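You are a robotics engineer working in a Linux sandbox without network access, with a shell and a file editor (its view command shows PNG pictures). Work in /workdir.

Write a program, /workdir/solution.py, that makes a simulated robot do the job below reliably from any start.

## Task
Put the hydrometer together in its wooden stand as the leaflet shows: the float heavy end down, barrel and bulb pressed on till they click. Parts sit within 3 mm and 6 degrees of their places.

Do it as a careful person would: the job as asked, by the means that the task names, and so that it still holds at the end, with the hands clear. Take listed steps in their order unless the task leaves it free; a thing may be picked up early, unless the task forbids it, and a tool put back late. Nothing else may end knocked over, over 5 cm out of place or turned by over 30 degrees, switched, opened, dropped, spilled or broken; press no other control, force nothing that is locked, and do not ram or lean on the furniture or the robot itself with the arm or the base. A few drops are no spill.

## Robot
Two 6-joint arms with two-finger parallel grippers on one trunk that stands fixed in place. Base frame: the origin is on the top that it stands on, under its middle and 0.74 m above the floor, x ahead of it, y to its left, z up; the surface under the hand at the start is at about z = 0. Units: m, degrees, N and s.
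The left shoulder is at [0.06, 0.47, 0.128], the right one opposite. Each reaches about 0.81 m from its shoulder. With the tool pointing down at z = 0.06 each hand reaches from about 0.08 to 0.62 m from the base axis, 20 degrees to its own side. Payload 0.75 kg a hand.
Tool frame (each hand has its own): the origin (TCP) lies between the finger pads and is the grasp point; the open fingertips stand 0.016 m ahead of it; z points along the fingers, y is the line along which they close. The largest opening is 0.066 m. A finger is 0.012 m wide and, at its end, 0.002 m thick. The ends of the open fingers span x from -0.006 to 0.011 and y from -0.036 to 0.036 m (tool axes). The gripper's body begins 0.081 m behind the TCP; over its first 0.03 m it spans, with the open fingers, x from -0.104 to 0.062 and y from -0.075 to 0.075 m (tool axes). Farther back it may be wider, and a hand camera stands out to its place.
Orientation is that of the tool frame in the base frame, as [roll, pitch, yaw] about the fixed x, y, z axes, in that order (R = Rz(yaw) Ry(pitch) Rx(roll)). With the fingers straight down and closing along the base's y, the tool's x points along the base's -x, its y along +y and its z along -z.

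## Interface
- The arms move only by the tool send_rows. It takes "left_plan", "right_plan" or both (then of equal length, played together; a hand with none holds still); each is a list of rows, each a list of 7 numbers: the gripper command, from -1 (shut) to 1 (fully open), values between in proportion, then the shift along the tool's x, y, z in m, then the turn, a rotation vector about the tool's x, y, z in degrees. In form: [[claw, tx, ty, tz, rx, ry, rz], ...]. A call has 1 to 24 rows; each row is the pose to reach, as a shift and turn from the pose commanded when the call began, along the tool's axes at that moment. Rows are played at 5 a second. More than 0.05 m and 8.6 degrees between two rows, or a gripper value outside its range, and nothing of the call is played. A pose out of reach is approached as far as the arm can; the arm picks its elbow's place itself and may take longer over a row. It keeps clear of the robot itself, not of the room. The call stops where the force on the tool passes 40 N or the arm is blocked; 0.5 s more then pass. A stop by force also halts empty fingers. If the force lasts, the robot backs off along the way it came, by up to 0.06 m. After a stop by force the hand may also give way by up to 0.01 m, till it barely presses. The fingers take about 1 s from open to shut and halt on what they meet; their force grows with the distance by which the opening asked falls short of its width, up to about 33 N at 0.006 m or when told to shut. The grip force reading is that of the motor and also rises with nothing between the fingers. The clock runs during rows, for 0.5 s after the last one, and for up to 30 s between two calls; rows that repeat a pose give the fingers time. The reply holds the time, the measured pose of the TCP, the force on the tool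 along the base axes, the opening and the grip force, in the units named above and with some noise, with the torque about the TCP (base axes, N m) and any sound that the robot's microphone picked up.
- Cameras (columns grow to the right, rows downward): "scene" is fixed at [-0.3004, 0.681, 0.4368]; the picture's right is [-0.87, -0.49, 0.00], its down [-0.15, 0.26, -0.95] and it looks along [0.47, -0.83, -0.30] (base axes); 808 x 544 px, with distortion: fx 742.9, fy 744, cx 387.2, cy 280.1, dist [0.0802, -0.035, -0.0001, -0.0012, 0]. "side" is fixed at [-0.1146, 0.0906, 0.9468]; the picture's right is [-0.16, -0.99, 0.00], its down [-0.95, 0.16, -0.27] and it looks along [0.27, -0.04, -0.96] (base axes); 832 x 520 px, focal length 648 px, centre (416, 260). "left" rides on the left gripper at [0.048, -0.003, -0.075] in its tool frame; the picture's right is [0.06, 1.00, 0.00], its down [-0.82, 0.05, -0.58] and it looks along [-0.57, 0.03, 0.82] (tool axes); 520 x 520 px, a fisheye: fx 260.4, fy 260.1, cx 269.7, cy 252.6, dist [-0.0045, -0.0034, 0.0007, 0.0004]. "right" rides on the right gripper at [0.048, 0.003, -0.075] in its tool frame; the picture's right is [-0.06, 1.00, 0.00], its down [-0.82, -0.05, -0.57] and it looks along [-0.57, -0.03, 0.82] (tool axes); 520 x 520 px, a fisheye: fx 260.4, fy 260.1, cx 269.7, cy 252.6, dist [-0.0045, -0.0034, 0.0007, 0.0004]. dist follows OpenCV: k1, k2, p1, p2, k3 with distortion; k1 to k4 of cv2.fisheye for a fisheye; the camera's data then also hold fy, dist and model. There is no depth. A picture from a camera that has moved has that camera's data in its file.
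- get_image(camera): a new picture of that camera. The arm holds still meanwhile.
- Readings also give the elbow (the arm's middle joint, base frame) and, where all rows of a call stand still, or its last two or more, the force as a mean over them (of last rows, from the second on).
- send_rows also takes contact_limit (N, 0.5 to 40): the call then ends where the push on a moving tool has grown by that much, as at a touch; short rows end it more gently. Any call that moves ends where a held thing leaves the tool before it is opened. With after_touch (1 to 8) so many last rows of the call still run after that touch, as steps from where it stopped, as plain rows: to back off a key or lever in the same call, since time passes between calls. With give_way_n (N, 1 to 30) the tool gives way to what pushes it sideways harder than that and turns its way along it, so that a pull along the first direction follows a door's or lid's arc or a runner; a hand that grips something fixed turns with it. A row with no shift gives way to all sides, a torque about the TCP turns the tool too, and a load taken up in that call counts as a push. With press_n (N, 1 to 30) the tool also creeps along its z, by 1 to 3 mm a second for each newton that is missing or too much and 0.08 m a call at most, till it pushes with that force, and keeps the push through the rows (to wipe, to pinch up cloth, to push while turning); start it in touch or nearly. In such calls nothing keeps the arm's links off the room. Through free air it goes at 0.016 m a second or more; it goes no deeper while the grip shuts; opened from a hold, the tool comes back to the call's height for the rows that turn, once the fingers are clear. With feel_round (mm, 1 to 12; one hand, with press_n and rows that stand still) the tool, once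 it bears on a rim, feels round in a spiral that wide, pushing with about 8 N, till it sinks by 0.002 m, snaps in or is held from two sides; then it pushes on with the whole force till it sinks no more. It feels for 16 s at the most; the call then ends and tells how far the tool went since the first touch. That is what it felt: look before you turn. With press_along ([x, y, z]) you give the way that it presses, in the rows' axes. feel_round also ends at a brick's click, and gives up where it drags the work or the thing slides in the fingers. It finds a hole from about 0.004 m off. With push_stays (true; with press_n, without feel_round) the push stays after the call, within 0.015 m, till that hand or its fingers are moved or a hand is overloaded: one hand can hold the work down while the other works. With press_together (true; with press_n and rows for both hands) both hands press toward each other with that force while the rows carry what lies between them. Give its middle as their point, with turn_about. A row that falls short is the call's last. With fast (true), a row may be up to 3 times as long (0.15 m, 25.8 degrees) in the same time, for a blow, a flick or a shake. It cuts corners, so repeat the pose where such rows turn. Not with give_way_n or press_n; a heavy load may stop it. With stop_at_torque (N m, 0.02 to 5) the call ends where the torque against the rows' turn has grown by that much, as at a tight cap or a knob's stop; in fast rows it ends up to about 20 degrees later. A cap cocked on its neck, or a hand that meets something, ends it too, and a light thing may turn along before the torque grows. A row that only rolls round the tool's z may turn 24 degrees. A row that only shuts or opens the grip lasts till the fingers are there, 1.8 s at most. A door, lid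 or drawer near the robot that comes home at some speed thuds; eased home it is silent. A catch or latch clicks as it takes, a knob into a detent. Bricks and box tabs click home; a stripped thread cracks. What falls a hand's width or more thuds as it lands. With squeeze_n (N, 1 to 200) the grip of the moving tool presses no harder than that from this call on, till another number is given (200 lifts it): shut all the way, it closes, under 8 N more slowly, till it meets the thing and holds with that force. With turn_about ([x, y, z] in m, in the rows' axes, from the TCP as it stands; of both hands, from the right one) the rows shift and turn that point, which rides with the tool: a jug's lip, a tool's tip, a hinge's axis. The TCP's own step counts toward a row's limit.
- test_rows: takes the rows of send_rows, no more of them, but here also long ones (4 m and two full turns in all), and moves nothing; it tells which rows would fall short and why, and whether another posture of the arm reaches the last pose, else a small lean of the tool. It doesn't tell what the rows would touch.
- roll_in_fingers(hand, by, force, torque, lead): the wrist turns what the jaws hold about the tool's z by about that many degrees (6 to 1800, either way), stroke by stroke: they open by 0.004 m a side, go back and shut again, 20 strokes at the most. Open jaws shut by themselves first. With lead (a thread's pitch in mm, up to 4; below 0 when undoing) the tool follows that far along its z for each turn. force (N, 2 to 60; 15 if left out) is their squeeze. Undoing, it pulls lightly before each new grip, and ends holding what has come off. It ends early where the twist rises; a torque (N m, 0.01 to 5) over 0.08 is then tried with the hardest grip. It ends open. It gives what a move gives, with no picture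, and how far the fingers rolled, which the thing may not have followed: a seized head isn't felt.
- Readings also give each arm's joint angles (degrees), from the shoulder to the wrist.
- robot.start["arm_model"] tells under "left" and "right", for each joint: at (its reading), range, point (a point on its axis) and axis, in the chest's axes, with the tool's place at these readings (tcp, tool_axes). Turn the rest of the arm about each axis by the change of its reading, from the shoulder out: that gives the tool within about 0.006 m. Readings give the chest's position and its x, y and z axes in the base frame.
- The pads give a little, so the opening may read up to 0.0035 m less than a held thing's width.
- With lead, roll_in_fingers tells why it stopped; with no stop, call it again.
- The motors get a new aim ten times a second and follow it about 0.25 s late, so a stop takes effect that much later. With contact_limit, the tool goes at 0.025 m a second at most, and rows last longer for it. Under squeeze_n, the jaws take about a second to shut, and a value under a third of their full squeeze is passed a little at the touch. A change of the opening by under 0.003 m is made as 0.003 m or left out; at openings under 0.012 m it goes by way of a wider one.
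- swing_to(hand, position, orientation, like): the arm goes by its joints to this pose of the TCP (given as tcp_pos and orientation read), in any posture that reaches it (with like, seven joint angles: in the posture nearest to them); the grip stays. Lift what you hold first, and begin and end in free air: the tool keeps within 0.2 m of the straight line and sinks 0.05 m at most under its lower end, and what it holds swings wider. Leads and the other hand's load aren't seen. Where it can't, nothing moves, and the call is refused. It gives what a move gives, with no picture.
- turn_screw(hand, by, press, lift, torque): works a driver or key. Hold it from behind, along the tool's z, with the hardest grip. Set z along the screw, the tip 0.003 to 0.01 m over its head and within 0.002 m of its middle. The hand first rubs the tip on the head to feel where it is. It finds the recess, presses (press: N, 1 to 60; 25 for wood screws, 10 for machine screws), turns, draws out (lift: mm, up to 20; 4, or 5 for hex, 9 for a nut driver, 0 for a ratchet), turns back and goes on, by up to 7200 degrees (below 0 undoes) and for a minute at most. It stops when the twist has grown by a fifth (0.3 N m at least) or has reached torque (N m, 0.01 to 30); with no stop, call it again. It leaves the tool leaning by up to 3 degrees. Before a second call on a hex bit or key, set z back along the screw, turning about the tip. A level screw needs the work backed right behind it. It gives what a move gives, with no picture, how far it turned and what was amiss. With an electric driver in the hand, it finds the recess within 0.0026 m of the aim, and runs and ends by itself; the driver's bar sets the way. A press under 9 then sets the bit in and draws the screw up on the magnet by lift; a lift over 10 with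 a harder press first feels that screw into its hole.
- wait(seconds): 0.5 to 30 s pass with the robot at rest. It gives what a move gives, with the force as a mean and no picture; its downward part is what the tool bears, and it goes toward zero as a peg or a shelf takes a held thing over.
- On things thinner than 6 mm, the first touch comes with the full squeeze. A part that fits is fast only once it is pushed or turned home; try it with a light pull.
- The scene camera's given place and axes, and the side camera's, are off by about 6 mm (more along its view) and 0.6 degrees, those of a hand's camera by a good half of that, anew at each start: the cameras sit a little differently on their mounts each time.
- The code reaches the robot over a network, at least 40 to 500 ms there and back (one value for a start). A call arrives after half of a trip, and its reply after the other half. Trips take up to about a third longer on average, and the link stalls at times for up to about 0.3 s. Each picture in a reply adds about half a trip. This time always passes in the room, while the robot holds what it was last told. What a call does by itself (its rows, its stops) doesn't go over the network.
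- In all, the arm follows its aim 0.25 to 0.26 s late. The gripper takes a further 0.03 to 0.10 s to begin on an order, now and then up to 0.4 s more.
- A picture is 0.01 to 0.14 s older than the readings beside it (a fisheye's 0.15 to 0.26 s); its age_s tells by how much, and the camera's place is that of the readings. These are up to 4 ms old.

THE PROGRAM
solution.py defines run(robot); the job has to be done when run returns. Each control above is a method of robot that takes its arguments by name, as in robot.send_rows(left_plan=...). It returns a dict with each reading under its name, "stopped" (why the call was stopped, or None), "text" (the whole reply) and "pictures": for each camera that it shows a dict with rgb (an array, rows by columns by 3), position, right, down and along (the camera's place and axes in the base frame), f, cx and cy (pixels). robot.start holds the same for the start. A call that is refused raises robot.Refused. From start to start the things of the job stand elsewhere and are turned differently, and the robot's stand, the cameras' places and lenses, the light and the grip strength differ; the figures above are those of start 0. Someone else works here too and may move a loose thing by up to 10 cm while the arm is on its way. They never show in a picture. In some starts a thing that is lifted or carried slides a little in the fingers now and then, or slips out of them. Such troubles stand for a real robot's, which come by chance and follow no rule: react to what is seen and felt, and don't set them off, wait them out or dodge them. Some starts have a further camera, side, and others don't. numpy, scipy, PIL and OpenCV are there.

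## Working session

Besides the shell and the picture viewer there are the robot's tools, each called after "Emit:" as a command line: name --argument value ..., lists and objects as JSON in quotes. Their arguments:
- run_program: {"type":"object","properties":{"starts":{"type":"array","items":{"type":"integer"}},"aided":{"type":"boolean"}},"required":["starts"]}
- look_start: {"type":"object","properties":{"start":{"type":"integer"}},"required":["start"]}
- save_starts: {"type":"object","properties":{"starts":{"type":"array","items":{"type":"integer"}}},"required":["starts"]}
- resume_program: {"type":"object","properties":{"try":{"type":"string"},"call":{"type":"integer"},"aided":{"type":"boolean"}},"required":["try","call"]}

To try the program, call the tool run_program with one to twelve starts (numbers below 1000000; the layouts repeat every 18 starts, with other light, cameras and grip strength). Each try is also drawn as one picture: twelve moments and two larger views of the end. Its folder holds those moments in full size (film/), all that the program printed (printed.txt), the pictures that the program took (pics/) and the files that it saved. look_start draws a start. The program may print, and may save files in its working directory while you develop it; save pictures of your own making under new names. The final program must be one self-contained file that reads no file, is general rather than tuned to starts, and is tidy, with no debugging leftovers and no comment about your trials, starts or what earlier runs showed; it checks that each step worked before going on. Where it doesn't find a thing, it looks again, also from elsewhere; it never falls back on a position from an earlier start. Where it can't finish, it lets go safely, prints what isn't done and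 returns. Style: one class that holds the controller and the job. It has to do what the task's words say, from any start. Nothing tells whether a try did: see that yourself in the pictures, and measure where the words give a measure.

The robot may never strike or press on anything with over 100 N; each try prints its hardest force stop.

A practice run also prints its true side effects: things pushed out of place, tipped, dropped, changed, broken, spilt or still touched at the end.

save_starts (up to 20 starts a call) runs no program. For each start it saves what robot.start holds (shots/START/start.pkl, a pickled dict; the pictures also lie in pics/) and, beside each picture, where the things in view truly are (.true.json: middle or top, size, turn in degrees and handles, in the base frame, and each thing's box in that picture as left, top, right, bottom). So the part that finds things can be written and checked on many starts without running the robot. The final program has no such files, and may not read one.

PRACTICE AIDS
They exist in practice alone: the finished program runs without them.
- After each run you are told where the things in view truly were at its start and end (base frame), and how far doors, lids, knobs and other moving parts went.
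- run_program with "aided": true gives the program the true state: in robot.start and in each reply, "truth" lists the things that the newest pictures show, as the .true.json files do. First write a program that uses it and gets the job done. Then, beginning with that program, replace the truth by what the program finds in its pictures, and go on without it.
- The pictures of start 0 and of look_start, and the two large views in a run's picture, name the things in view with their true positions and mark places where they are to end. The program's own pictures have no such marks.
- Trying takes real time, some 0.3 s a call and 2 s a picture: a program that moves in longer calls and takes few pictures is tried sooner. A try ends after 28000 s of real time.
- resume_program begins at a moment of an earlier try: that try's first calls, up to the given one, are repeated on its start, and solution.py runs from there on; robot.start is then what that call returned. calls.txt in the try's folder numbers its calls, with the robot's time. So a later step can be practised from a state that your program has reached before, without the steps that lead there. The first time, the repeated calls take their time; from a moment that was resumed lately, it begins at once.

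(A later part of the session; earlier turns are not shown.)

```bash
cd /workdir; cat src/d_class.py
```

```text
# ---------------------------------------------------------------- controller and job

class Trouble(Exception):
    """A step did not go as planned."""


class Assembler:
    def __init__(self, robot):
        self.robot = robot
        self.random = np.random.default_rng(0)
        self.slots, size = {}, 0
        for name in (*SIDE, *MODELS):
            self.slots[name] = slice(size, size + (len(ARM_DOUBT) if name in SIDE else 6))
            size = self.slots[name].stop
        self.doubt = np.diag(np.r_[ARM_DOUBT, ARM_DOUBT, np.zeros(6 * len(MODELS))] ** 2)
        self.things, self.hints, self.done, self.heard, self.setbacks = {}, {}, [], '', 0
        self.arms = {hand: Record(angles=None, error=NO_ERROR.copy(), sag=np.zeros(6), claw=1., wide=OPENING,
                                  table=TABLE_COLOUR) for hand in SIDE}
        self.read(robot.start)
        for hand, arm in self.arms.items():
            arm.aim = arm.angles.copy()
            arm.mount = inverse(tool_frame(hand, arm.angles)) @ camera_frame(robot.start['pictures'][hand])

    # ------------------------------------------------------------ what is known

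    def read(self, reply):
        self.heard += reply.get('heard', '')
        for hand, arm in self.arms.items():
            sign = -SIDE[hand]
            angles = np.radians(reply[hand + '_joint angles'])[[0, 1, 3, 4, 5, 6]] * [sign, 1, 1, sign, 1, sign]
            axes = Rotation.from_euler('xyz', reply[hand + '_orientation'], degrees=True).as_matrix()
            self.note_posture(hand, angles, frame(axes, reply[hand + '_tcp_pos']))
            arm.opening, arm.squeeze = reply[hand + '_width'], reply[hand + '_finger_force']
            arm.force = np.array(reply[hand + '_contact_force'])

    def note_posture(self, hand, angles, tool):
        """Sharpens the coarse joint readings by the tool's pose, and lets the joints' play drift with the motion."""
        arm, nominal = self.arms[hand], tool_frame(hand, angles)
        scale = spread(.1, .1, .1, .04, .04, .04)
        slopes = jacobian(hand, angles) / scale[:, None]
        miss = (untwist(inverse(nominal) @ tool).reshape(2, 3) @ nominal[:3, :3].T).ravel() / scale
        angles = angles + np.linalg.solve(slopes.T @ slopes + np.eye(6) / (.06 * DEG) ** 2, slopes.T @ miss)
        if arm.angles is not None:
            kept = np.exp(-np.abs(angles - arm.angles).max() / (15 * DEG))
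            play = np.arange(len(self.doubt))[self.slots[hand]][PLAY]
            arm.error[PLAY] *= kept
            self.doubt[play] *= kept
            self.doubt[:, play] *= kept
            self.doubt[play, play] += (1 - kept ** 2) * ARM_DOUBT[PLAY] ** 2
        arm.angles = angles

    def pose(self, name, step=None):
        """Best guess of a tool's or thing's frame in the base frame, optionally after steps of the filter's state."""
        own = np.zeros(len(self.doubt))[self.slots[name]] if step is None else step[..., self.slots[name]]
        if name in SIDE:
            return tool_frame(name, self.arms[name].angles, self.arms[name].error + own)
        thing = self.things[name]
        return (self.pose(thing.carrier, step) if thing.carrier else np.eye(4)) @ thing.pose @ twist(own)

    def camera(self, hand, step=None):
        arm = self.arms[hand]
        error = arm.error + (0 if step is None else step[..., self.slots[hand]])
        return self.pose(hand, step) @ arm.mount @ twist(error[..., MOUNT])

    def expected(self, hand, name):
        """Where a camera should see a thing, how that depends on the filter's state, and its covariance."""
        steps = np.r_[[np.zeros(len(self.doubt))], np.eye(len(self.doubt)) * 1e-6]
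        poses = inverse(self.camera(hand, steps)) @ self.pose(name, steps)
        slopes = untwist(inverse(poses[0]) @ poses[1:]).T * 1e6
        return Record(pose=poses[0], slopes=slopes, doubt=slopes @ self.doubt @ slopes.T)

    def assume(self, name, pose, doubt, carrier=None):
        """Starts afresh with a thing at a pose, give or take some motion, both in its carrier's axes."""
        self.things[name] = Record(pose=pose, carrier=carrier, shape=MODELS[name])
        self.doubt[self.slots[name]] = self.doubt[:, self.slots[name]] = 0
        self.loosen(name, doubt)

    def loosen(self, name, doubt):
        """Allows for motion of a thing: about the tool's origin if it is held, else about its own foot."""
        thing = self.things[name]
        root = np.kron(np.eye(2), thing.pose[:3, :3].T)
        if thing.carrier in SIDE:
            root[:3, 3:] = root[:3, :3] @ np.cross(np.eye(3), thing.pose[:3, 3]).T
        root *= doubt
        root[5] *= name in (*FIXTURES, 'collar')
        self.doubt[self.slots[name], self.slots[name]] += root @ root.T

    def absorb(self, guess, fit):
        floor = np.eye(6) + fit.sureness @ np.diag(spread(.15, .15, .15, .1, .1, .1) ** 2)
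        sureness, pull = np.linalg.solve(floor, fit.sureness), np.linalg.solve(floor, fit.pull)
        gain = self.doubt @ guess.slopes.T @ np.linalg.inv(np.eye(6) + sureness @ guess.doubt)
        step = gain @ pull
        self.doubt -= gain @ sureness @ guess.slopes @ self.doubt
        self.doubt = (self.doubt + self.doubt.T) / 2
        for hand, arm in self.arms.items():
            arm.error += step[self.slots[hand]]
        for name, thing in self.things.items():
            thing.pose = thing.pose @ twist(step[self.slots[name]])

    def held(self, hand):
        return next((name for name, thing in self.things.items() if thing.carrier == hand), None)

    # ------------------------------------------------------------ seeing

    def take_view(self, hand):
        arm = self.arms[hand]
        picture = self.robot.get_image(camera=hand)['pictures'][hand]
        rgb = picture['rgb'].astype(np.float32)
        rays = sight_lines(picture, np.dstack(np.meshgrid(*map(np.arange, rgb.shape[1::-1])))[::4, ::4])
        colours = cv2.blur(rgb, (5, 5))[::4, ::4][self.over_workplace(hand, rays, 0) & (rays[..., Z] > .6)]
        colours = colours[colours.min(1) > 30]
        greenness = colours[:, 1] ** 2 / (colours[:, 0] * colours[:, 2])
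        if len(colours) > 200:
            arm.table = np.median(colours[greenness > .9 * np.percentile(greenness, 90)], 0)
        image = (rgb * (TABLE_COLOUR / arm.table)).astype(np.float32)
        view = Record(hand=hand, picture=picture, rays=rays, image=image)
        if not self.held(hand) and arm.opening > .03:
            self.fit_fingers(view)
        rim = cv2.resize(rays[..., Z], rgb.shape[1::-1]) < np.cos(60 * DEG)
        view.hidden = rim | finger_mask(picture, self.expected(hand, hand).pose, arm.opening)
        view.paints = np.where(view.hidden, np.uint8(UNSEEN), paints_of(view.image))
        return view

    @staticmethod
    def hit(camera, rays, height):
        """Where sight lines meet a level plane."""
        rays = rays @ camera[:3, :3].T
        return camera[:3, 3] + rays * ((height - camera[Z, 3]) / np.minimum(rays[..., Z], -1e-3))[..., None]

    def over_workplace(self, hand, rays, height):
        spots = self.hit(self.camera(hand), rays, height)[..., :2]
        return ((spots > WORKPLACE[0]) & (spots < WORKPLACE[1])).all(-1)

    def fit_fingers(self, view):
        guess, opening = self.expected(view.hand, view.hand), self.arms[view.hand].opening
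        reaches = (24, 16, 10, 5, 3, 2) if guess.doubt[X, X] > (1.5 * MM) ** 2 else (3, 2)
        fit = self.fit(view, guess, guess.pose, lambda pose: finger_outline(view.picture, pose, opening), reaches)
        if fit.support > .6:
            self.absorb(guess, fit)

    def others(self, view, name):
        """Drawings of all that may hide a thing."""
        back, clear = inverse(self.camera(view.hand)), (name, 'barrel') if name == 'float' else (name,)
        return [drawing(view.picture, thing.shape, back @ self.pose(other))
                for other, thing in self.things.items() if other not in clear]

    def visible_edges(self, view, name, pose, others):
        shape = self.things[name].shape
        edges = outline(view.picture, shape, pose)
        labels = render(view.hidden, others + [drawing(view.picture, shape, pose)])
        inside, outside = (lookup(labels, edges.pixels + edges.normals * gap) for gap in (-1.4, 2))
        edges.shown = (inside == shape.label + edges.paints) & (outside != UNSEEN) & (outside % 16 != edges.paints)
        edges.deep = lookup(labels, edges.pixels - edges.normals * 5.5) == inside
        edges.covered = (inside > 0) & (inside // 16 != shape.label // 16) | (outside == UNSEEN)
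        edges.bare = lookup(labels, edges.pixels + edges.normals * 6) == 0
        return edges

    @staticmethod
    def fit(view, guess, pose, edges_at, reaches=(4, 3, 2, 1.5)):
        """Pulls an outline onto the picture's edges, held back by the guess."""
        result = Record(pose=pose, support=0, amount=0, strain=0)
        for index, reach in enumerate(reaches):
            if index % 2 == 0:
                edges = edges_at(result.pose)
            if edges.weights.sum() < 4:
                return Record(pose=pose, support=0, amount=0, strain=0)
            pixels, slopes = pixel_slopes(view.picture, result.pose, edges.points)
            offsets, strengths = find_edges(view.image, pixels, edges.normals, edges.paints, reach)
            rows = np.einsum('nk,nkj->nj', edges.normals, slopes)
            step = untwist(inverse(guess.pose) @ result.pose)
            targets = offsets + rows @ step
            for width in (1, .5, .35):
                misses = targets - rows @ step
                weights = edges.weights * np.clip((strengths - 3) / 10, 0, 1) / (1 + (misses / width / reach) ** 2) ** 2
                levers = weights[:, None] * (rows - weights @ rows / (weights.sum() + 1 / EDGE_BIAS ** 2))
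                result.sureness, result.pull = levers.T @ rows, levers.T @ targets
                force = np.linalg.solve(np.eye(6) + result.sureness @ guess.doubt, result.pull)
                step = guess.doubt @ force
            telling = edges.weights * np.where(edges.paints == GLASS, .15, 1)
            result.pose, result.strain, result.amount = guess.pose @ twist(step), step @ force, telling.sum()
            result.support = telling @ ((strengths > 5) / (1 + np.abs(targets - rows @ step) ** 3)) / result.amount
        return result

    def search(self, view, guess, edges, count=400):
        """The pose, among those that the guess allows, whose outline best parts the right paints from the rest."""
        edges = subset(edges, edges.shown & (edges.paints != GLASS))
        if edges.weights.sum() < 4:
            return guess.pose, 0
        edges = subset(edges, self.random.choice(len(edges.weights), 60, p=edges.weights / edges.weights.sum()))
        gaps = np.where(edges.deep & (np.arange(60) % 2 == 0), 5, 1.8)[:, None] * edges.normals
        distances = length(apply(guess.pose, edges.points))[:, None]
        probes = np.concatenate([sight_lines(view.picture, edges.pixels + sign * gaps) * distances for sign in (-1, 1)])
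        probes = apply(inverse(guess.pose), probes)
        paints = np.where(edges.paints == OCHRE, YELLOW, edges.paints)
        sizes, axes = np.linalg.eigh(guess.doubt)
        best = np.zeros(6)
        for scale in (1.2, .4, .15):
            draws = best + self.random.normal(size=(count, 6)) * scale * (np.arange(count) > 0)[:, None]
            poses = guess.pose @ twist(draws @ (axes * np.sqrt(np.abs(sizes))).T)
            inside, outside = np.split(lookup(view.paints, project(view.picture, apply(poses, probes))), 2, 1)
            seen = (inside != UNSEEN) & (outside != UNSEEN)
            right = (inside == paints).astype(int) - (outside == paints)
            scores = (right * seen).sum(1) / np.maximum(seen.sum(1), 45)
            winner = np.argmax(scores - .004 * (draws ** 2).sum(1))
            best = draws[winner]
        return poses[winner], scores[winner]

    def match(self, view, name, others, guess, reaches=(4, 3, 2, 1.5)):
        """Fits a thing near a guess. None if too little of it should be in sight."""
        edges = self.visible_edges(view, name, guess.pose, others)
        if edges.weights @ edges.shown < max(8, .3 * edges.weights @ edges.covered):
            return None

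        def edges_at(pose):
            found = self.visible_edges(view, name, pose, others)
            return subset(found, found.shown)

        slopes = pixel_slopes(view.picture, guess.pose, edges.points[edges.shown])[1]
        sway = np.sqrt(np.einsum('nki,ij,nkj->n', slopes, guess.doubt, slopes).mean())
        starts = [guess.pose, self.search(view, guess, edges)[0]] if sway > 1.5 else [guess.pose]
        fits = [self.fit(view, guess, start, edges_at, reaches) for start in starts]
        return max(fits, key=lambda fit: fit.support - .003 * fit.strain)

    def held_shape(self, name):
        thing, shape = self.things[name], MODELS[name]
        if name in SOFT:
            arm = self.arms[thing.carrier]
            return squashed(shape, thing.pose[Y, :3], min(1, (arm.opening + PAD_GIVE * arm.squeeze) / STEPS[name].width))
        return Record(**{**vars(shape), 'meshes': [WHOLE_FLOAT]}) if name == 'float' else shape

    def track(self, view, name):
        """True if the thing is seen where it is expected, False if it is missed there, None if that is hidden."""
        thing, others = self.things[name], self.others(view, name)
        if thing.carrier in SIDE:
            thing.shape = self.held_shape(name)
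        elif thing.carrier and name == 'float':
            view = Record(**{**vars(view), 'image': view.image * THROUGH_GLASS})
        for second_try in (False, True):
            guess = self.expected(view.hand, name)
            fit = self.match(view, name, others, guess)
            if fit is None:
                return None
            self.trace(view, name, fit)
            if second_try or not thing.carrier or fit.support > .6 and fit.strain < 15:
                break
            self.loosen(name, SLIDE if thing.carrier in SIDE else WOBBLE)
        if fit.support > .5 and fit.strain < 40:
            self.absorb(guess, fit)
            return True
        return False

    def patches(self, view, name):
        """Sight lines to the patches of a thing's paint that have about its size, the likeliest first."""
        sign, camera = SIGNS[name], self.camera(view.hand)
        inside = self.over_workplace(view.hand, view.rays, 0) | self.over_workplace(view.hand, view.rays, sign.mark[0, Z])
        mask = np.uint8(view.paints == MODELS[name].paint) & cv2.resize(np.uint8(inside), view.paints.shape[::-1])
        groups = cv2.connectedComponents(cv2.dilate(mask, np.ones((5, 5))))[1]
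        counts, *sums = (np.bincount(groups[rows, columns], weights, 1) for weights in (None, columns, rows))
        rays = sight_lines(view.picture, np.transpose(sums)[counts > 0] / counts[counts > 0, None])
        reaches = length(self.hit(camera, rays, sign.mark[0, Z]) - camera[:3, 3])
< truncated lines 264-299 >
...= (lookup(view.paints, painted.pixels - painted.normals * 2) == painted.paints).sum() / (len(painted.paints) + 1)
        around = lookup(view.paints, edges.pixels + edges.normals * 6)[edges.shown & edges.bare]
        fit.paper = (around == WHITE).sum() / (len(around) + 15)
        return fit.amount > 14 and fit.strain < 25 and fit.share > .7 and fit.paper < (.08 if name in FIXTURES else .3) and fit.filled > (.4 if name not in ('barrel', 'float') else -1)

    def detect(self, view, name):
        """Looks for a thing anywhere in the picture. If it is not there, what was believed before stands."""
        before = dict(self.things), self.doubt.copy()
        others, trials, finds = self.others(view, name), [], []
        for pose, wobble in self.trial_poses(view, name):
            guess = self.suppose(view, name, pose, wobble)
            edges = self.visible_edges(view, name, guess.pose, others)
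            trials.append((self.search(view, guess, edges, 150)[1] - .01 * wobble, pose, wobble))
        for score, pose, wobble in sorted(trials, key=lambda trial: -trial[0])[:6]:
            fit = self.match(view, name, others, self.suppose(view, name, pose, wobble), (6, 4, 3, 2, 1.5, 1.5))
            if fit and fit.amount:
                fit.merit, fit.trial, fit.score = fit.support - .008 * wobble - .002 * fit.strain, (pose, wobble), score
                fit.ok = self.convincing(view, name, fit, others)
                self.trace(view, name, fit)
                if fit.ok and fit.merit > .5:
                    finds.append((fit.merit, fit, pose, wobble))
        self.things, self.doubt = before
        if not finds:
            return False
        merit, fit, pose, wobble = max(finds, key=lambda find: find[0])
        self.hints[name] = apply(self.camera(view.hand) @ fit.pose, SIGNS[name].mark / 2)[0]
        if merit < (.8 if name in FIXTURES else .65):
            return False
        self.suppose(view, name, pose, wobble)
        self.absorb(self.expected(view.hand, name), fit)
        return True

    def locate_leaflet(self, views):
        """Finds the leaflet, if it stands in front where the arms pass, as a sloping white sheet in all views."""
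        best = np.array([.35, 0, -90 * DEG])
        for scale in (1, .3, .1):
            draws = best + self.random.uniform(-1, 1, (2000, 3)) * scale * (.13, .3, 45 * DEG)
            poses = shift(draws[:, X], draws[:, Y], 0) @ turn(Z, draws[:, 2])
            on, off = (np.hstack([lookup(view.paints, project(view.picture, apply(inverse(view.camera) @ poses, probes)))
                                  for view in views]) for probes in (ON_SHEET, OFF_SHEET))
            sheets = (on == WHITE).sum(1) - 3 * (on == TABLE).sum(1)
            winner = np.argmax(sheets - 3 * (off == WHITE).sum(1) + (off == TABLE).sum(1))
            best = draws[winner]
        print_colour = 0
        for view in views:
            labels = render(view.hidden, [drawing(view.picture, MODELS['leaflet'], inverse(view.camera) @ poses[winner])])
            print_colour += ((labels % 16 == WHITE) & (view.paints == RED)).sum()
        if sheets[winner] > 0 and print_colour > 100:
            self.assume('leaflet', poses[winner], np.zeros(6))

    def trace(self, *a):
        pass

    def look(self, hand, wanted=()):
        """Takes a picture and tracks all that is known. Wanted things that are not where they were are sought."""
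        view, seen = self.take_view(hand), {}
        for name in (*FIXTURES, *PARTS):
            seen[name] = self.track(view, name) if name in self.things else False
            if seen[name] is False and name in wanted:
                seen[name] = self.detect(view, name)
        view.seen, view.camera = seen, self.camera(hand)
        return view

    # ------------------------------------------------------------ planning

    def angles_for(self, hand, tool):
        """The joint readings at which the tool truly has these poses."""
        angles = ideal_angles(hand, tool)
        for _ in range(3):
            slip = inverse(tool_frame(hand, angles, self.arms[hand].error)) @ tool_frame(hand, angles)
            angles = ideal_angles(hand, tool @ slip)
        return angles

    def obstacles(self, hand, ignore=()):
        solids = ROOM + MAST + ARM_FEET
        for name, thing in self.things.items():
            if name not in ignore and thing.carrier != hand:
                solids += placed(self.pose(name), MODELS[name].solids)
        other, = set(SIDE) - {hand}
        frames = joint_frames(other, self.parking(other))
        return solids + placed(frames[2], [drum(55, -50, 350)]) + placed(frames[5], [box(210, 170, -250, 20, -35)])

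    def cargo_balls(self, name, grip):
        balls = []
        for solid in placed(grip, MODELS[name].solids):
            radius, half = solid.half
            size = min(radius, half)
            ring = np.r_[circle(radius - size)[::6], [(0, 0)]] if radius > size else np.zeros((1, 2))
            spots = np.array([(*xy, z) for xy in ring for z in np.linspace(size - half, half - size, int(half / size) + 1)])
            balls += [(*spot, size) for spot in apply(solid.pose, spots)]
        return np.array(balls)

    def clearance(self, hand, angles, opening, solids, cargo=np.zeros((0, 4)), finger_solids=None):
        """Least gap between the arm and anything else. The fingers need less room than the rest."""
        _, shoulder, elbow, _, _, tool = joint_frames(hand, angles, self.arms[hand].error)
        links = ((tool, HAND_BALLS), (elbow, FOREARM_BALLS), (shoulder, UPPER_ARM_BALLS))
        centres = np.concatenate([apply(pose, balls[:, :3]) for pose, balls in links], -2)
        gaps = [distance(solids, centres) - np.concatenate([balls[:, 3] for _, balls in links]) - 4 * MM]
        tips = np.r_[finger_balls(opening), cargo]
        gaps.append(distance(solids if finger_solids is None else finger_solids, apply(tool, tips[:, :3])) - tips[:, 3])
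        outer = np.r_[HAND_BALLS[HAND_BALLS[:, X] != 0], tips[::6]]
        for link, solid in ((shoulder, drum(45, 0, 320)), (elbow, drum(22, 0, 270))):
            own = distance([solid], apply(inverse(link) @ tool, outer[:, :3])) - outer[:, 3]
            gaps.append(np.where(own > 0, np.inf, own))
        return np.concatenate(gaps, -1).min(-1)

    def room_at(self, hand, tools, *surroundings, **options):
        """Joint readings for tool poses, and the clearance there: minus infinity where the arm cannot go."""
        angles = self.angles_for(hand, tools)
        usable = joint_room(hand, angles) > 0
        gaps = np.full(usable.shape, -np.inf)
        if usable.any():
            gaps[usable] = self.clearance(hand, angles[usable], *surroundings, **options)
        return angles, gaps

    def spaced(self, hand, start, end, step=.03):
        """Postures from start (left out) to end, close enough together to be rows."""
        tools = tool_frame(hand, np.linspace(start, end, 13))
        moves = untwist(inverse(tools[:-1]) @ tools[1:])
        count = 12 * max(length(moves[:, :3]).max() / step, length(moves[:, 3:]).max() / (step * 240 * DEG))
        return np.linspace(start, end, int(count) + 2)[1:]

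    def route(self, hand, goal):
        """Postures to pass through on the way to a goal, as well clear of everything as can be."""
        arm, solids, name = self.arms[hand], self.obstacles(hand), self.held(hand)
        cargo = self.cargo_balls(name, self.things[name].pose) if name else np.zeros((0, 4))
        ends = np.array([arm.angles, goal])
        end_gaps = self.clearance(hand, ends, arm.opening, solids, cargo)
        end_tools = tool_frame(hand, ends, arm.error)

        def free(start, end):
            path = self.spaced(hand, start, end, .015)
            gone = length(tool_frame(hand, path, arm.error)[:, None, :3, 3] - end_tools[:, :3, 3])
            needed = np.minimum((end_gaps - 2 * MM + .15 * gone).min(1), margin)
            return (self.clearance(hand, path, arm.opening, solids, cargo) > needed).all()

        for margin in np.array([20, 20, 17, 17, 14, 14, 11, 11]) * MM:
            if free(*ends):
                return [goal]
            offsets = self.random.normal(size=(150, 1, 3)) * self.random.uniform(0, .06, (150, 1, 1))
            offsets[..., Z] += np.linspace(.02, .22, 150)[:, None]
            vias = self.angles_for(hand, shift(*np.moveaxis(offsets, -1, 0)) @ end_tools).reshape(-1, 6)
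            blend = self.random.random((len(vias), 1))
            vias = np.r_[vias, vias * blend + self.random.permutation(vias) * (1 - blend)]
            vias = vias[joint_room(hand, vias) > 0]
            vias = vias[self.clearance(hand, vias, arm.opening, solids, cargo) > margin + 2 * MM]
            costs = [length((vias - end) * (3, 3, 2, 1, 1, .4)) for end in ends]
            for via in vias[np.argsort(costs[0] + costs[1])[:25]]:
                if free(ends[0], via) and free(via, goal):
                    return [via, goal]
            exits = [[via for via in vias[np.argsort(cost)[:90:3]] if free(end, via)] for end, cost in zip(ends, costs)]
            for first in exits[0][::3]:
                for second in exits[1][::3]:
                    if free(first, second):
                        return [first, second, goal]
        raise Trouble('there is no free way for the %s arm' % hand)

    # ------------------------------------------------------------ moving

    def play(self, hand, aims, **options):
        """Sends joint aims as rows. False if the arm was stopped or fell short."""
        arm = self.arms[hand]
        for first in range(0, len(aims), 24):
            batch = aims[first:first + 24]
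            moves = untwist(inverse(tool_frame(hand, arm.aim)) @ tool_frame(hand, batch))
            rows = np.c_[np.full(len(batch), arm.claw), moves[:, :3], moves[:, 3:] / DEG].tolist()
            reply = self.robot.send_rows(**{hand + '_plan': rows}, **options)
            self.read(reply)
            if reply['stopped'] or any('out of reach' in key for key in reply):
                arm.aim = arm.angles.copy()
                return False
            arm.aim = batch[-1]
        return True

    def follow(self, hand, path, **options):
        """Leads each joint by its sag and friction so that it comes to rest on the path's end, and learns the sag."""
        arm = self.arms[hand]
        before, wanted = arm.angles, path[-1] - arm.angles
        lead = np.where(np.abs(wanted) > .04 * DEG, arm.sag + np.sign(wanted) * FRICTION, arm.aim - arm.angles - wanted)
        if not self.play(hand, np.r_[path, path[-1:]] + lead, **options):
            raise Trouble('the %s arm was held up' % hand)
        lag, moved = arm.aim - arm.angles, arm.angles - before
        arm.sag += .6 * (np.abs(moved) > .2 * DEG) * (lag - np.sign(moved) * FRICTION - arm.sag)
        arm.sag = np.clip(arm.sag, lag - FRICTION, lag + FRICTION)

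    def travel(self, hand, goal):
        for via in self.route(hand, goal):
            self.follow(hand, self.spaced(hand, self.arms[hand].angles, via))

    def glide(self, hand, tool, step=.008, **options):
        """Moves the tool along a straight line."""
        start = self.pose(hand)
        move = untwist(inverse(start) @ tool)
        count = int(max(length(move[:3]) / step, length(move[3:]) / (3 * DEG))) + 1
        path = self.angles_for(hand, start @ twist(np.linspace(0, 1, count + 1)[1:, None] * move))
        if joint_room(hand, path).min() < -.9 * DEG:
            raise Trouble('the %s arm cannot reach that far' % hand)
        self.follow(hand, path, **options)

    def nudge(self, hand, move):
        """A short shift of the aim, which is the steadiest way to place the tool."""
        shares = np.r_[np.linspace(0, 1, int(length(move) / (4 * MM)) + 2)[1:], 1]
        aims = ideal_angles(hand, shift(*np.outer(move, shares)) @ tool_frame(hand, self.arms[hand].aim))
        if not self.play(hand, aims):
            raise Trouble('the %s arm was held up' % hand)

    def swing(self, hand, angles):
        """A move by the joints, which also makes the robot's own aim known."""
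        arm, tool, sign = self.arms[hand], tool_frame(hand, angles), -SIDE[hand]
        like = np.insert(angles * [sign, 1, 1, sign, 1, sign], 2, 0) / DEG
        orientation = Rotation.from_matrix(tool[:3, :3]).as_euler('xyz', degrees=True)
        self.read(self.robot.swing_to(hand=hand, position=tool[:3, 3].tolist(), orientation=orientation.tolist(),
                                      like=like.tolist()))
        arm.aim, arm.sag = angles, np.zeros(6)

    def set_opening(self, hand, opening, **options):
        arm = self.arms[hand]
        arm.claw = float(np.clip(2 * opening / OPENING - 1, -1, 1))
        for _ in range(5):
            before = arm.opening
            self.play(hand, np.array([arm.aim] * 2), **options)
            if min(abs(arm.opening - before), abs(arm.opening - opening) / 10) < .3 * MM:
                break

    @staticmethod
    def parking(hand):
        return ideal_angles(hand, shift(.33, .43 * SIDE[hand], .3) @ pointing(0, 0))

    def wake(self):
        """Lifts both hands above the leaflet and takes them to their own sides."""
        for hand, arm in self.arms.items():
            parking = self.parking(hand)
            for goal in (np.r_[arm.angles[0], parking[1:5], arm.angles[5]], parking):
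                self.follow(hand, self.spaced(hand, arm.angles, goal))
            self.swing(hand, parking)

    def view_spot(self, hands, spot, reach, lean, azimuth=None):
        """Takes a hand to where its camera has a spot in sight, and returns that hand, or None if none gets there."""
        grid = np.meshgrid(np.arange(0, 360, 15) * DEG, np.arange(-20, 70, 10) * DEG, reach * np.array([.8, 1, 1.3]))
        azimuths, leans, reaches = (values.ravel() for values in grid)
        tools = shift(*spot) @ pointing(azimuths, leans) @ shift(0, 0, -reaches)
        choices = []
        for hand in hands:
            angles, gaps = self.room_at(hand, tools, OPENING, self.obstacles(hand) + [HEADROOM])
            costs = (np.abs(leans - lean) + 2 * np.abs(np.log(reaches / reach)) + np.where(gaps > 20 * MM, 0, np.inf)
                     + .05 * length(angles - self.arms[hand].angles))
            if azimuth is not None:
                costs += 1 - np.cos(azimuths - azimuth)
            choices.append((costs.min(), hand, angles[costs.argmin()]))
        cost, hand, angles = min(choices, key=lambda choice: choice[0])
        if cost == np.inf:
            return None
        self.engage(hand)
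        self.travel(hand, angles)
        if self.arms[hand].claw < 1 and not self.held(hand):
            self.set_opening(hand, OPENING)
        return hand

    def engage(self, hand):
        other, = set(SIDE) - {hand}
        if length(self.arms[other].angles - self.parking(other)) > 10 * DEG:
            self.travel(other, self.parking(other))
```

```bash
cd /workdir; sed -n 258,302p src/d_class.py
```

```text
        mask = np.uint8(view.paints == MODELS[name].paint) & cv2.resize(np.uint8(inside), view.paints.shape[::-1])
        groups = cv2.connectedComponents(cv2.dilate(mask, np.ones((5, 5))))[1]
        counts, *sums = (np.bincount(groups[rows, columns], weights, 1) for weights in (None, columns, rows))
        rays = sight_lines(view.picture, np.transpose(sums)[counts > 0] / counts[counts > 0, None])
        reaches = length(self.hit(camera, rays, sign.mark[0, Z]) - camera[:3, 3])
        misfits = np.abs(np.log(counts[counts > 0] * (reaches / view.picture['f']) ** 2 / sign.area))
        likely = (misfits < (2.5 if name in RACKS else 1.3)) & (reaches < (.48 if name in PARTS else .58))
        return rays[likely][np.argsort(misfits[likely])[:6]]

    def suppose(self, view, name, pose, wobble):
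        """Enters a thing at a trial pose. The guess is pinned to the sight line through its patch."""
        sign = SIGNS[name]
        self.assume(name, pose, spread(80, 80, 0 if name in FIXTURES else 1.5 + wobble / 5, wobble, wobble, 15))
        guess = self.expected(view.hand, name)
        slopes = pixel_slopes(view.picture, guess.pose, sign.mark)[1][0]
        leeway = view.picture['f'] * (.25 * np.sqrt(sign.area) + 2 * MM) / length(apply(guess.pose, sign.mark)[0])
        shared = guess.doubt @ slopes.T
        guess.doubt = guess.doubt - shared @ np.linalg.solve(slopes @ shared + np.eye(2) * leeway ** 2, shared.T)
        return guess

    def trial_poses(self, view, name):
        sign, camera = SIGNS[name], self.camera(view.hand)
        plates = [solid for other in FIXTURES if other in self.things and other != name
                  for solid in placed(self.pose(other), MODELS[other].solids)]
        for ray in self.patches(view, name):
            for rest in sign.rests:
                for pose in rest.poses:
                    mark = apply(pose, sign.mark)[0]
                    low, high = (shift(*self.hit(camera, ray, floor + mark[Z]) - mark) @ pose for floor in (0, 8 * MM))
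                    gap = distance(plates, np.r_[low[:2, 3], 0])
                    if gap > 0 or rest.wobble > 5:
                        yield low, rest.wobble
                    if gap < 8 * MM and rest.wobble < 5 and name in PARTS:
                        yield high, rest.wobble

    def convincing(self, view, name, fit, others):
        """Most of the thing is in sight, it has its paint, and it is not a drawing on white paper."""
        edges = self.visible_edges(view, name, fit.pose, others)
        fit.share = (edges.weights @ edges.shown) / (edges.weights @ (edges.shown | edges.covered) + 1)
        painted = subset(edges, edges.shown & (edges.paints == MODELS[name].paint))
        fit.filled = (lookup(view.paints, painted.pixels - painted.normals * 2) == painted.paints).sum() / (len(painted.paints) + 1)
        around = lookup(view.paints, edges.pixels + edges.normals * 6)[edges.shown & edges.bare]
        fit.paper = (around == WHITE).sum() / (len(around) + 15)
        return fit.amount > 14 and fit.strain < 25 and fit.share > .7 and fit.paper < (.08 if name in FIXTURES else .3) and fit.filled > (.4 if name not in ('barrel', 'float') else -1)
```

```bash
cd /workdir; sed -n 1,250p src/e_job.py
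```

```text
    # ------------------------------------------------------------ finding things

    def survey(self):
        self.wake()
        views = []
        for hand, side in SIDE.items():
            for x, y, azimuth in ((.19, .25, -90), (.19, .04, -90), (.2, .15, 0)):
                if self.view_spot([hand], (x, y * side, 0), .27, 0, azimuth * side * DEG):
                    views.append(self.look(hand, [name for name in SIGNS if name not in RACKS]))
        self.locate_leaflet(views)
        for name in RACKS.values():
            if name not in self.things and name in self.hints:
                self.scan(name, [self.hints[name]] * 3)
        for name in ('stand', *PARTS):
            if name not in self.things:
                self.find(name)
        return True

    def forget(self, name):
        if name in self.things:
            self.hints[name] = self.pose(name)[:3, 3] * (1, 1, 0)
            del self.things[name]

    def scan(self, name, spots):
        """Looks at spots, from changing sides, until a thing is found. A glimpse of it is followed up at once."""
        wanted = [name] + [fixture for fixture in FIXTURES if fixture not in self.things]
        spots, glimpses = list(spots), 0
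        self.hints.pop(name, None)
        for count in itertools.count():
            if name in self.hints and glimpses < 6:
                spots.insert(0, self.hints.pop(name))
                glimpses += 1
            if not spots:
                return False
            azimuth = (180 + 70 * (0, 1, -1)[count % 3]) * DEG
            hand = self.view_spot(SIDE, spots.pop(0), .16 if name in RACKS else .2, 30 * DEG, azimuth)
            if hand and self.look(hand, wanted).seen[name]:
                return True

    def find(self, name):
        """Looks for a thing where it is likeliest to be, and then all over the workplace."""
        self.forget(name)
        likely = [self.hints[name]] if name in self.hints else []
        if RACKS.get(name) in self.things:
            likely.append(self.pose(RACKS[name])[:3, 3] + (0, 0, .08))
        grid = np.array([(x, y, 0) for x in (.04, .19, .34) for y in np.linspace(-.34, .34, 5)])
        grid = grid[np.argsort(length(grid - (likely or grid)[0]))]
        if not self.scan(name, [*likely, *likely, *likely, *grid, *grid]):
            raise Trouble('the %s is nowhere to be seen' % name)

    # ------------------------------------------------------------ choosing a grip

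    def seated(self, name, height):
        """The frame on the axis of a part's host at some height."""
        return self.pose(STEPS[name].host) @ shift(0, 0, height)

    @staticmethod
    def tightness(gaps, rooms):
        return np.where(gaps > 0, 0, np.inf) + 3 * (np.exp(-np.abs(gaps) / (5 * MM)) + np.exp(-np.abs(rooms) / (2 * DEG)))

    def way_costs(self, hand, ways, *surroundings, **options):
        """How awkward it is to pass through each of some sequences of tool poses (the first axis runs along them)."""
        gaps, rooms = np.full(ways.shape[1:-2], np.inf), np.full(ways.shape[1:-2], np.inf)
        for tools in ways:
            left = gaps > 0
            angles, gap = self.room_at(hand, tools[left], *surroundings, **options)
            gaps[left], rooms[left] = np.minimum(gaps[left], gap), np.minimum(rooms[left], joint_room(hand, angles))
        return self.tightness(gaps, rooms)

    def place_options(self, hand, name, grips, opening):
        """For each grip (the tool in the part's axes), the best turn about the host's axis, and what that costs."""
        task, turns = STEPS[name], turn(Z, np.arange(0, 360, 10) * DEG)
        heights = task.seat if name in SNAPPING else task.release, task.entry + 25 * MM
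        ways = [self.seated(name, height) @ turns @ grips[:, None] for height in heights]
        if name == 'bulb':
            tilts = twist(np.c_[np.zeros((len(grips), 3)), grips[:, :3, Y] * HOOK_TILT])
            ways.append(self.seated(name, task.entry) @ turns @ (tilts @ grips)[:, None])
        ways = np.array(ways)
        costs = self.way_costs(hand, ways, opening, self.obstacles(hand, (name,)), finger_solids=ROOM)
        forearm = joint_frames(hand, ideal_angles(hand, ways[0]))[3]
        levers = np.cross(ways[0, ..., :3, 3] - forearm[..., :3, 3], (0, 0, 1))
        costs += np.abs((levers * forearm[..., :3, Z]).sum(-1)) * (12 if name in SNAPPING else 3)
        return turns[costs.argmin(1)], costs.min(1)

    def spins(self, name, pose):
        """Turns about a part's axis at which the fingers may close on it."""
        return turn(Z, np.arctan2(pose[Z, Y], pose[Z, X]) + np.arange(0, 360, 6) * DEG)

    def choose_grip(self, name, pose, direct=True):
        """The hand and grip that best suit where the part lies and, if direct, also where it has to go."""
        task, choice = STEPS[name], Record(cost=np.inf)
        leans = (np.arange(0, 105, 5) if direct else np.arange(-150, 151, 10)) * DEG
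        for hand in SIDE:
            solids = self.obstacles(hand, (name,))
            for rank, spot in enumerate(task.grips):
                for narrow, opening in enumerate(np.minimum(task.width + np.array([20, 10]) * MM, OPENING)):
                    grips = shift(0, 0, spot.height) @ pointing(0, leans) @ inverse(spot.pad)
                    costs = np.abs(leans - task.lean) * (2 if direct else .3) + .5 * rank + narrow
                    if direct:
                        costs += self.place_options(hand, name, grips, opening)[1]
                    hopeful = costs < choice.cost
                    grips, costs = self.spins(name, pose) @ grips[hopeful, None], costs[hopeful, None]
                    tools = pose @ grips
                    ways = np.array([tools, tools @ shift(0, 0, -.02), tools @ shift(0, 0, -.05),
                                     shift(0, 0, task.lift) @ tools])
                    costs = costs + 5 * tools[..., Z, Y] ** 2 + self.way_costs(
                        hand, ways, opening, solids + placed(pose, MODELS[name].solids), finger_solids=solids)
                    costs += self.random.random(costs.shape) ** .2 * max(self.setbacks - 1, 0)
                    if costs.size and costs.min() < choice.cost:
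                        best = np.unravel_index(costs.argmin(), costs.shape)
                        choice = Record(cost=costs[best], hand=hand, grip=grips[best], height=spot.height, opening=opening)
        return choice

    # ------------------------------------------------------------ taking and leaving a part

    def hover(self, name):
        """Brings an open hand before a part and makes sure that the part is still as it was. Returns the grip."""
        for _ in range(6):
            if name not in self.things:
                self.find(name)
            thing, pose = self.things[name], self.pose(name)
            choice = self.choose_grip(name, pose)
            if choice.cost > AWKWARD:
                choice = min(choice, self.choose_grip(name, pose, False), key=lambda one: one.cost + 4 * (one is not choice))
            if choice.cost == np.inf:
                self.forget(name)
                continue
            self.engage(choice.hand)
            self.set_opening(choice.hand, choice.opening)
            self.travel(choice.hand, self.angles_for(choice.hand, pose @ choice.grip @ shift(0, 0, -.05)))
            if not self.look(choice.hand, [name]).seen[name]:
                self.forget(name)
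            elif self.things[name] is thing and np.abs(untwist(inverse(pose) @ self.pose(name))[3:]).max() < 8 * DEG:
                return choice
        raise Trouble('the %s cannot be gripped where it is' % name)

    def approach(self, hand, name, goal):
        """Takes the open fingers round a part, to a pose that each new look at the part may correct."""
        self.glide(hand, goal() @ shift(0, 0, -.02))
        if self.look(hand).seen[name] is False:
            raise Trouble('the %s has moved' % name)
        for _ in range(4):
            miss = (goal() - self.pose(hand))[:3, 3]
            if length(miss) < MM:
                break
            self.nudge(hand, miss if length(miss) < 6 * MM else miss * .8)
        if self.look(hand).seen[name] is False:
            raise Trouble('the %s has moved' % name)

    def grasp(self, name, squeeze):
        choice = self.hover(name)
        hand, arm = choice.hand, self.arms[choice.hand]
        self.approach(hand, name, lambda: self.pose(name) @ choice.grip)
        arm.wide = choice.opening
        self.set_opening(hand, 0, squeeze_n=squeeze)
        if not .55 * STEPS[name].width < arm.opening < STEPS[name].width + 6 * MM:
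            raise Trouble('the fingers did not close on the %s' % name)
        arm.shut, arm.grip_height = arm.opening, choice.height
        self.square_up(hand, name, spread(1.5, .5, 1.5, .7, 3, .7))
        return hand

    def square_up(self, hand, name, doubt):
        """The flat pads centre what they hold and lay its axis in their own plane."""
        height = self.arms[hand].grip_height
        held = inverse(self.pose(hand)) @ self.pose(name) @ shift(0, 0, height)
        held = frame(swung(held, held[:3, Z] * (1, 0, 1)), held[:3, 3] * (1, 0, 1))
        self.assume(name, held @ shift(0, 0, -height), doubt, hand)

    def check_hold(self, hand, name):
        """Measures anew how a part sits in the fingers, and how its host stands."""
        if self.arms[hand].opening < .6 * self.arms[hand].shut:
            raise Trouble('the %s has slipped out' % name)
        if self.look(hand).seen[name] is False:
            raise Trouble('the %s is not seen in the fingers' % name)

    def pick(self, name):
        hand = self.grasp(name, STEPS[name].squeeze)
        if not self.entered(name):
            self.glide(hand, shift(0, 0, STEPS[name].lift) @ self.pose(hand), .005)
        self.loosen(name, spread(.5, .5, .5, 1, 2, 1))
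        self.check_hold(hand, name)
        return hand

    def let_go(self, hand):
        """Opens the fingers and draws them back, or else up. What they held is taken to stay about where it was."""
        name = self.held(hand)
        if name:
            self.assume(name, self.pose(name), spread(3, 3, 3, 4, 4, 4))
        self.set_opening(hand, self.arms[hand].wide)
        tool = self.pose(hand)
        moves = np.array([unit((0, 0, up) - (1 - up) * tool[:3, Z]) * far for up in (0, .5, 1) for far in (.06, .04)])
        exits = shift(*moves.T) @ tool
        usable = self.room_at(hand, exits, self.arms[hand].wide, ROOM + MAST + ARM_FEET)[1] > 0
        if usable.any():
            self.glide(hand, exits[usable.argmax()])

    def set_down(self, hand, name):
        """Lays the held part on a free spot, so that it can be taken with a better grip."""
        grip, solids = inverse(self.things[name].pose), self.obstacles(hand)
        spots = np.array([(x, y * SIDE[hand], 0) for x in np.arange(.1, .33, .03) for y in np.arange(0, .33, .03)])
        spots = spots[np.argsort(-distance(solids[1:], spots + (0, 0, 5 * MM)))[:24]]
        rests = np.array([rest.poses[0] for rest in SIGNS[name].rests if rest.wobble < 5 or name == 'nozzle'])
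        rests = (rests[:, None] @ turn(Z, np.arange(0, 360, 5) * DEG)).reshape(-1, 4, 4)
        rests = rests[np.abs((rests @ grip)[:, Z, Y]) < .35]
        rests = rests[np.argsort((rests @ grip)[:, Z, Z])[:6]]
        middle = np.array([[0, 0, SIGNS[name].mark[0, Z] / (2 if name in RACKS else 1)]])
        rests = shift(*(apply(rests, middle)[:, 0] * (-1, -1, 0)).T) @ rests
        poses = shift(*spots.T)[:, None, None] @ turn(Z, np.arange(0, 360, 20) * DEG)[:, None] @ rests
        poses = poses.reshape(-1, 4, 4)
        ways = np.array([poses @ grip, shift(0, 0, .04) @ poses @ grip, poses @ grip @ shift(0, 0, -.06)])
        costs = self.way_costs(hand, ways, self.arms[hand].wide, solids) + self.random.random(len(poses))
        best = Record(cost=np.inf)
        for index in np.argsort(costs)[:min(20, np.isfinite(costs).sum())]:
            cost = costs[index] + min(self.choose_grip(name, poses[index]).cost, 20)
            if cost < best.cost:
                best = Record(cost=cost, pose=poses[index])
            if cost < 3.5:
                break
        if best.cost == np.inf:
            raise Trouble('there is no place to put the %s down' % name)
        self.travel(hand, self.angles_for(hand, shift(0, 0, .04) @ best.pose @ grip))
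        self.look(hand)
        self.glide(hand, shift(0, 0, 10 * MM) @ best.pose @ inverse(self.things[name].pose))
        self.lower(hand, name, best.pose, -2 * MM)
        self.let_go(hand)
        self.look(hand, [name])

    # ------------------------------------------------------------ putting a part in its place

    def aligned(self, name, seat):
        """The tool's pose that has the held part's axis on that of a frame, with its foot at the origin."""
        return frame(swung(self.pose(name), seat[:3, Z]), seat[:3, 3]) @ inverse(self.things[name].pose)

    def foot(self, name, axis):
        return (inverse(axis) @ self.pose(name))[:3, 3]

    def entered(self, name):
        foot = self.foot(name, self.seated(name, STEPS[name].entry))
        return foot[Z] < -4 * MM and length(foot[:2]) < 5 * MM

    def mouth(self, hand, name):
        """The frame at which a part enters its host, turned so that the fingers close along its y axis."""
        mouth = self.seated(name, STEPS[name].entry)
        across = (inverse(mouth) @ self.pose(hand))[:2, Y]
        return mouth @ turn(Z, np.arctan2(-across[X], across[Y]))

    def lower(self, hand, name, axis, end, stride=2 * MM):
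        """Lowers the held part step by step, steering its foot along a frame's z axis. False if it meets something."""
        arm, foot = self.arms[hand], self.foot(name, axis)
```

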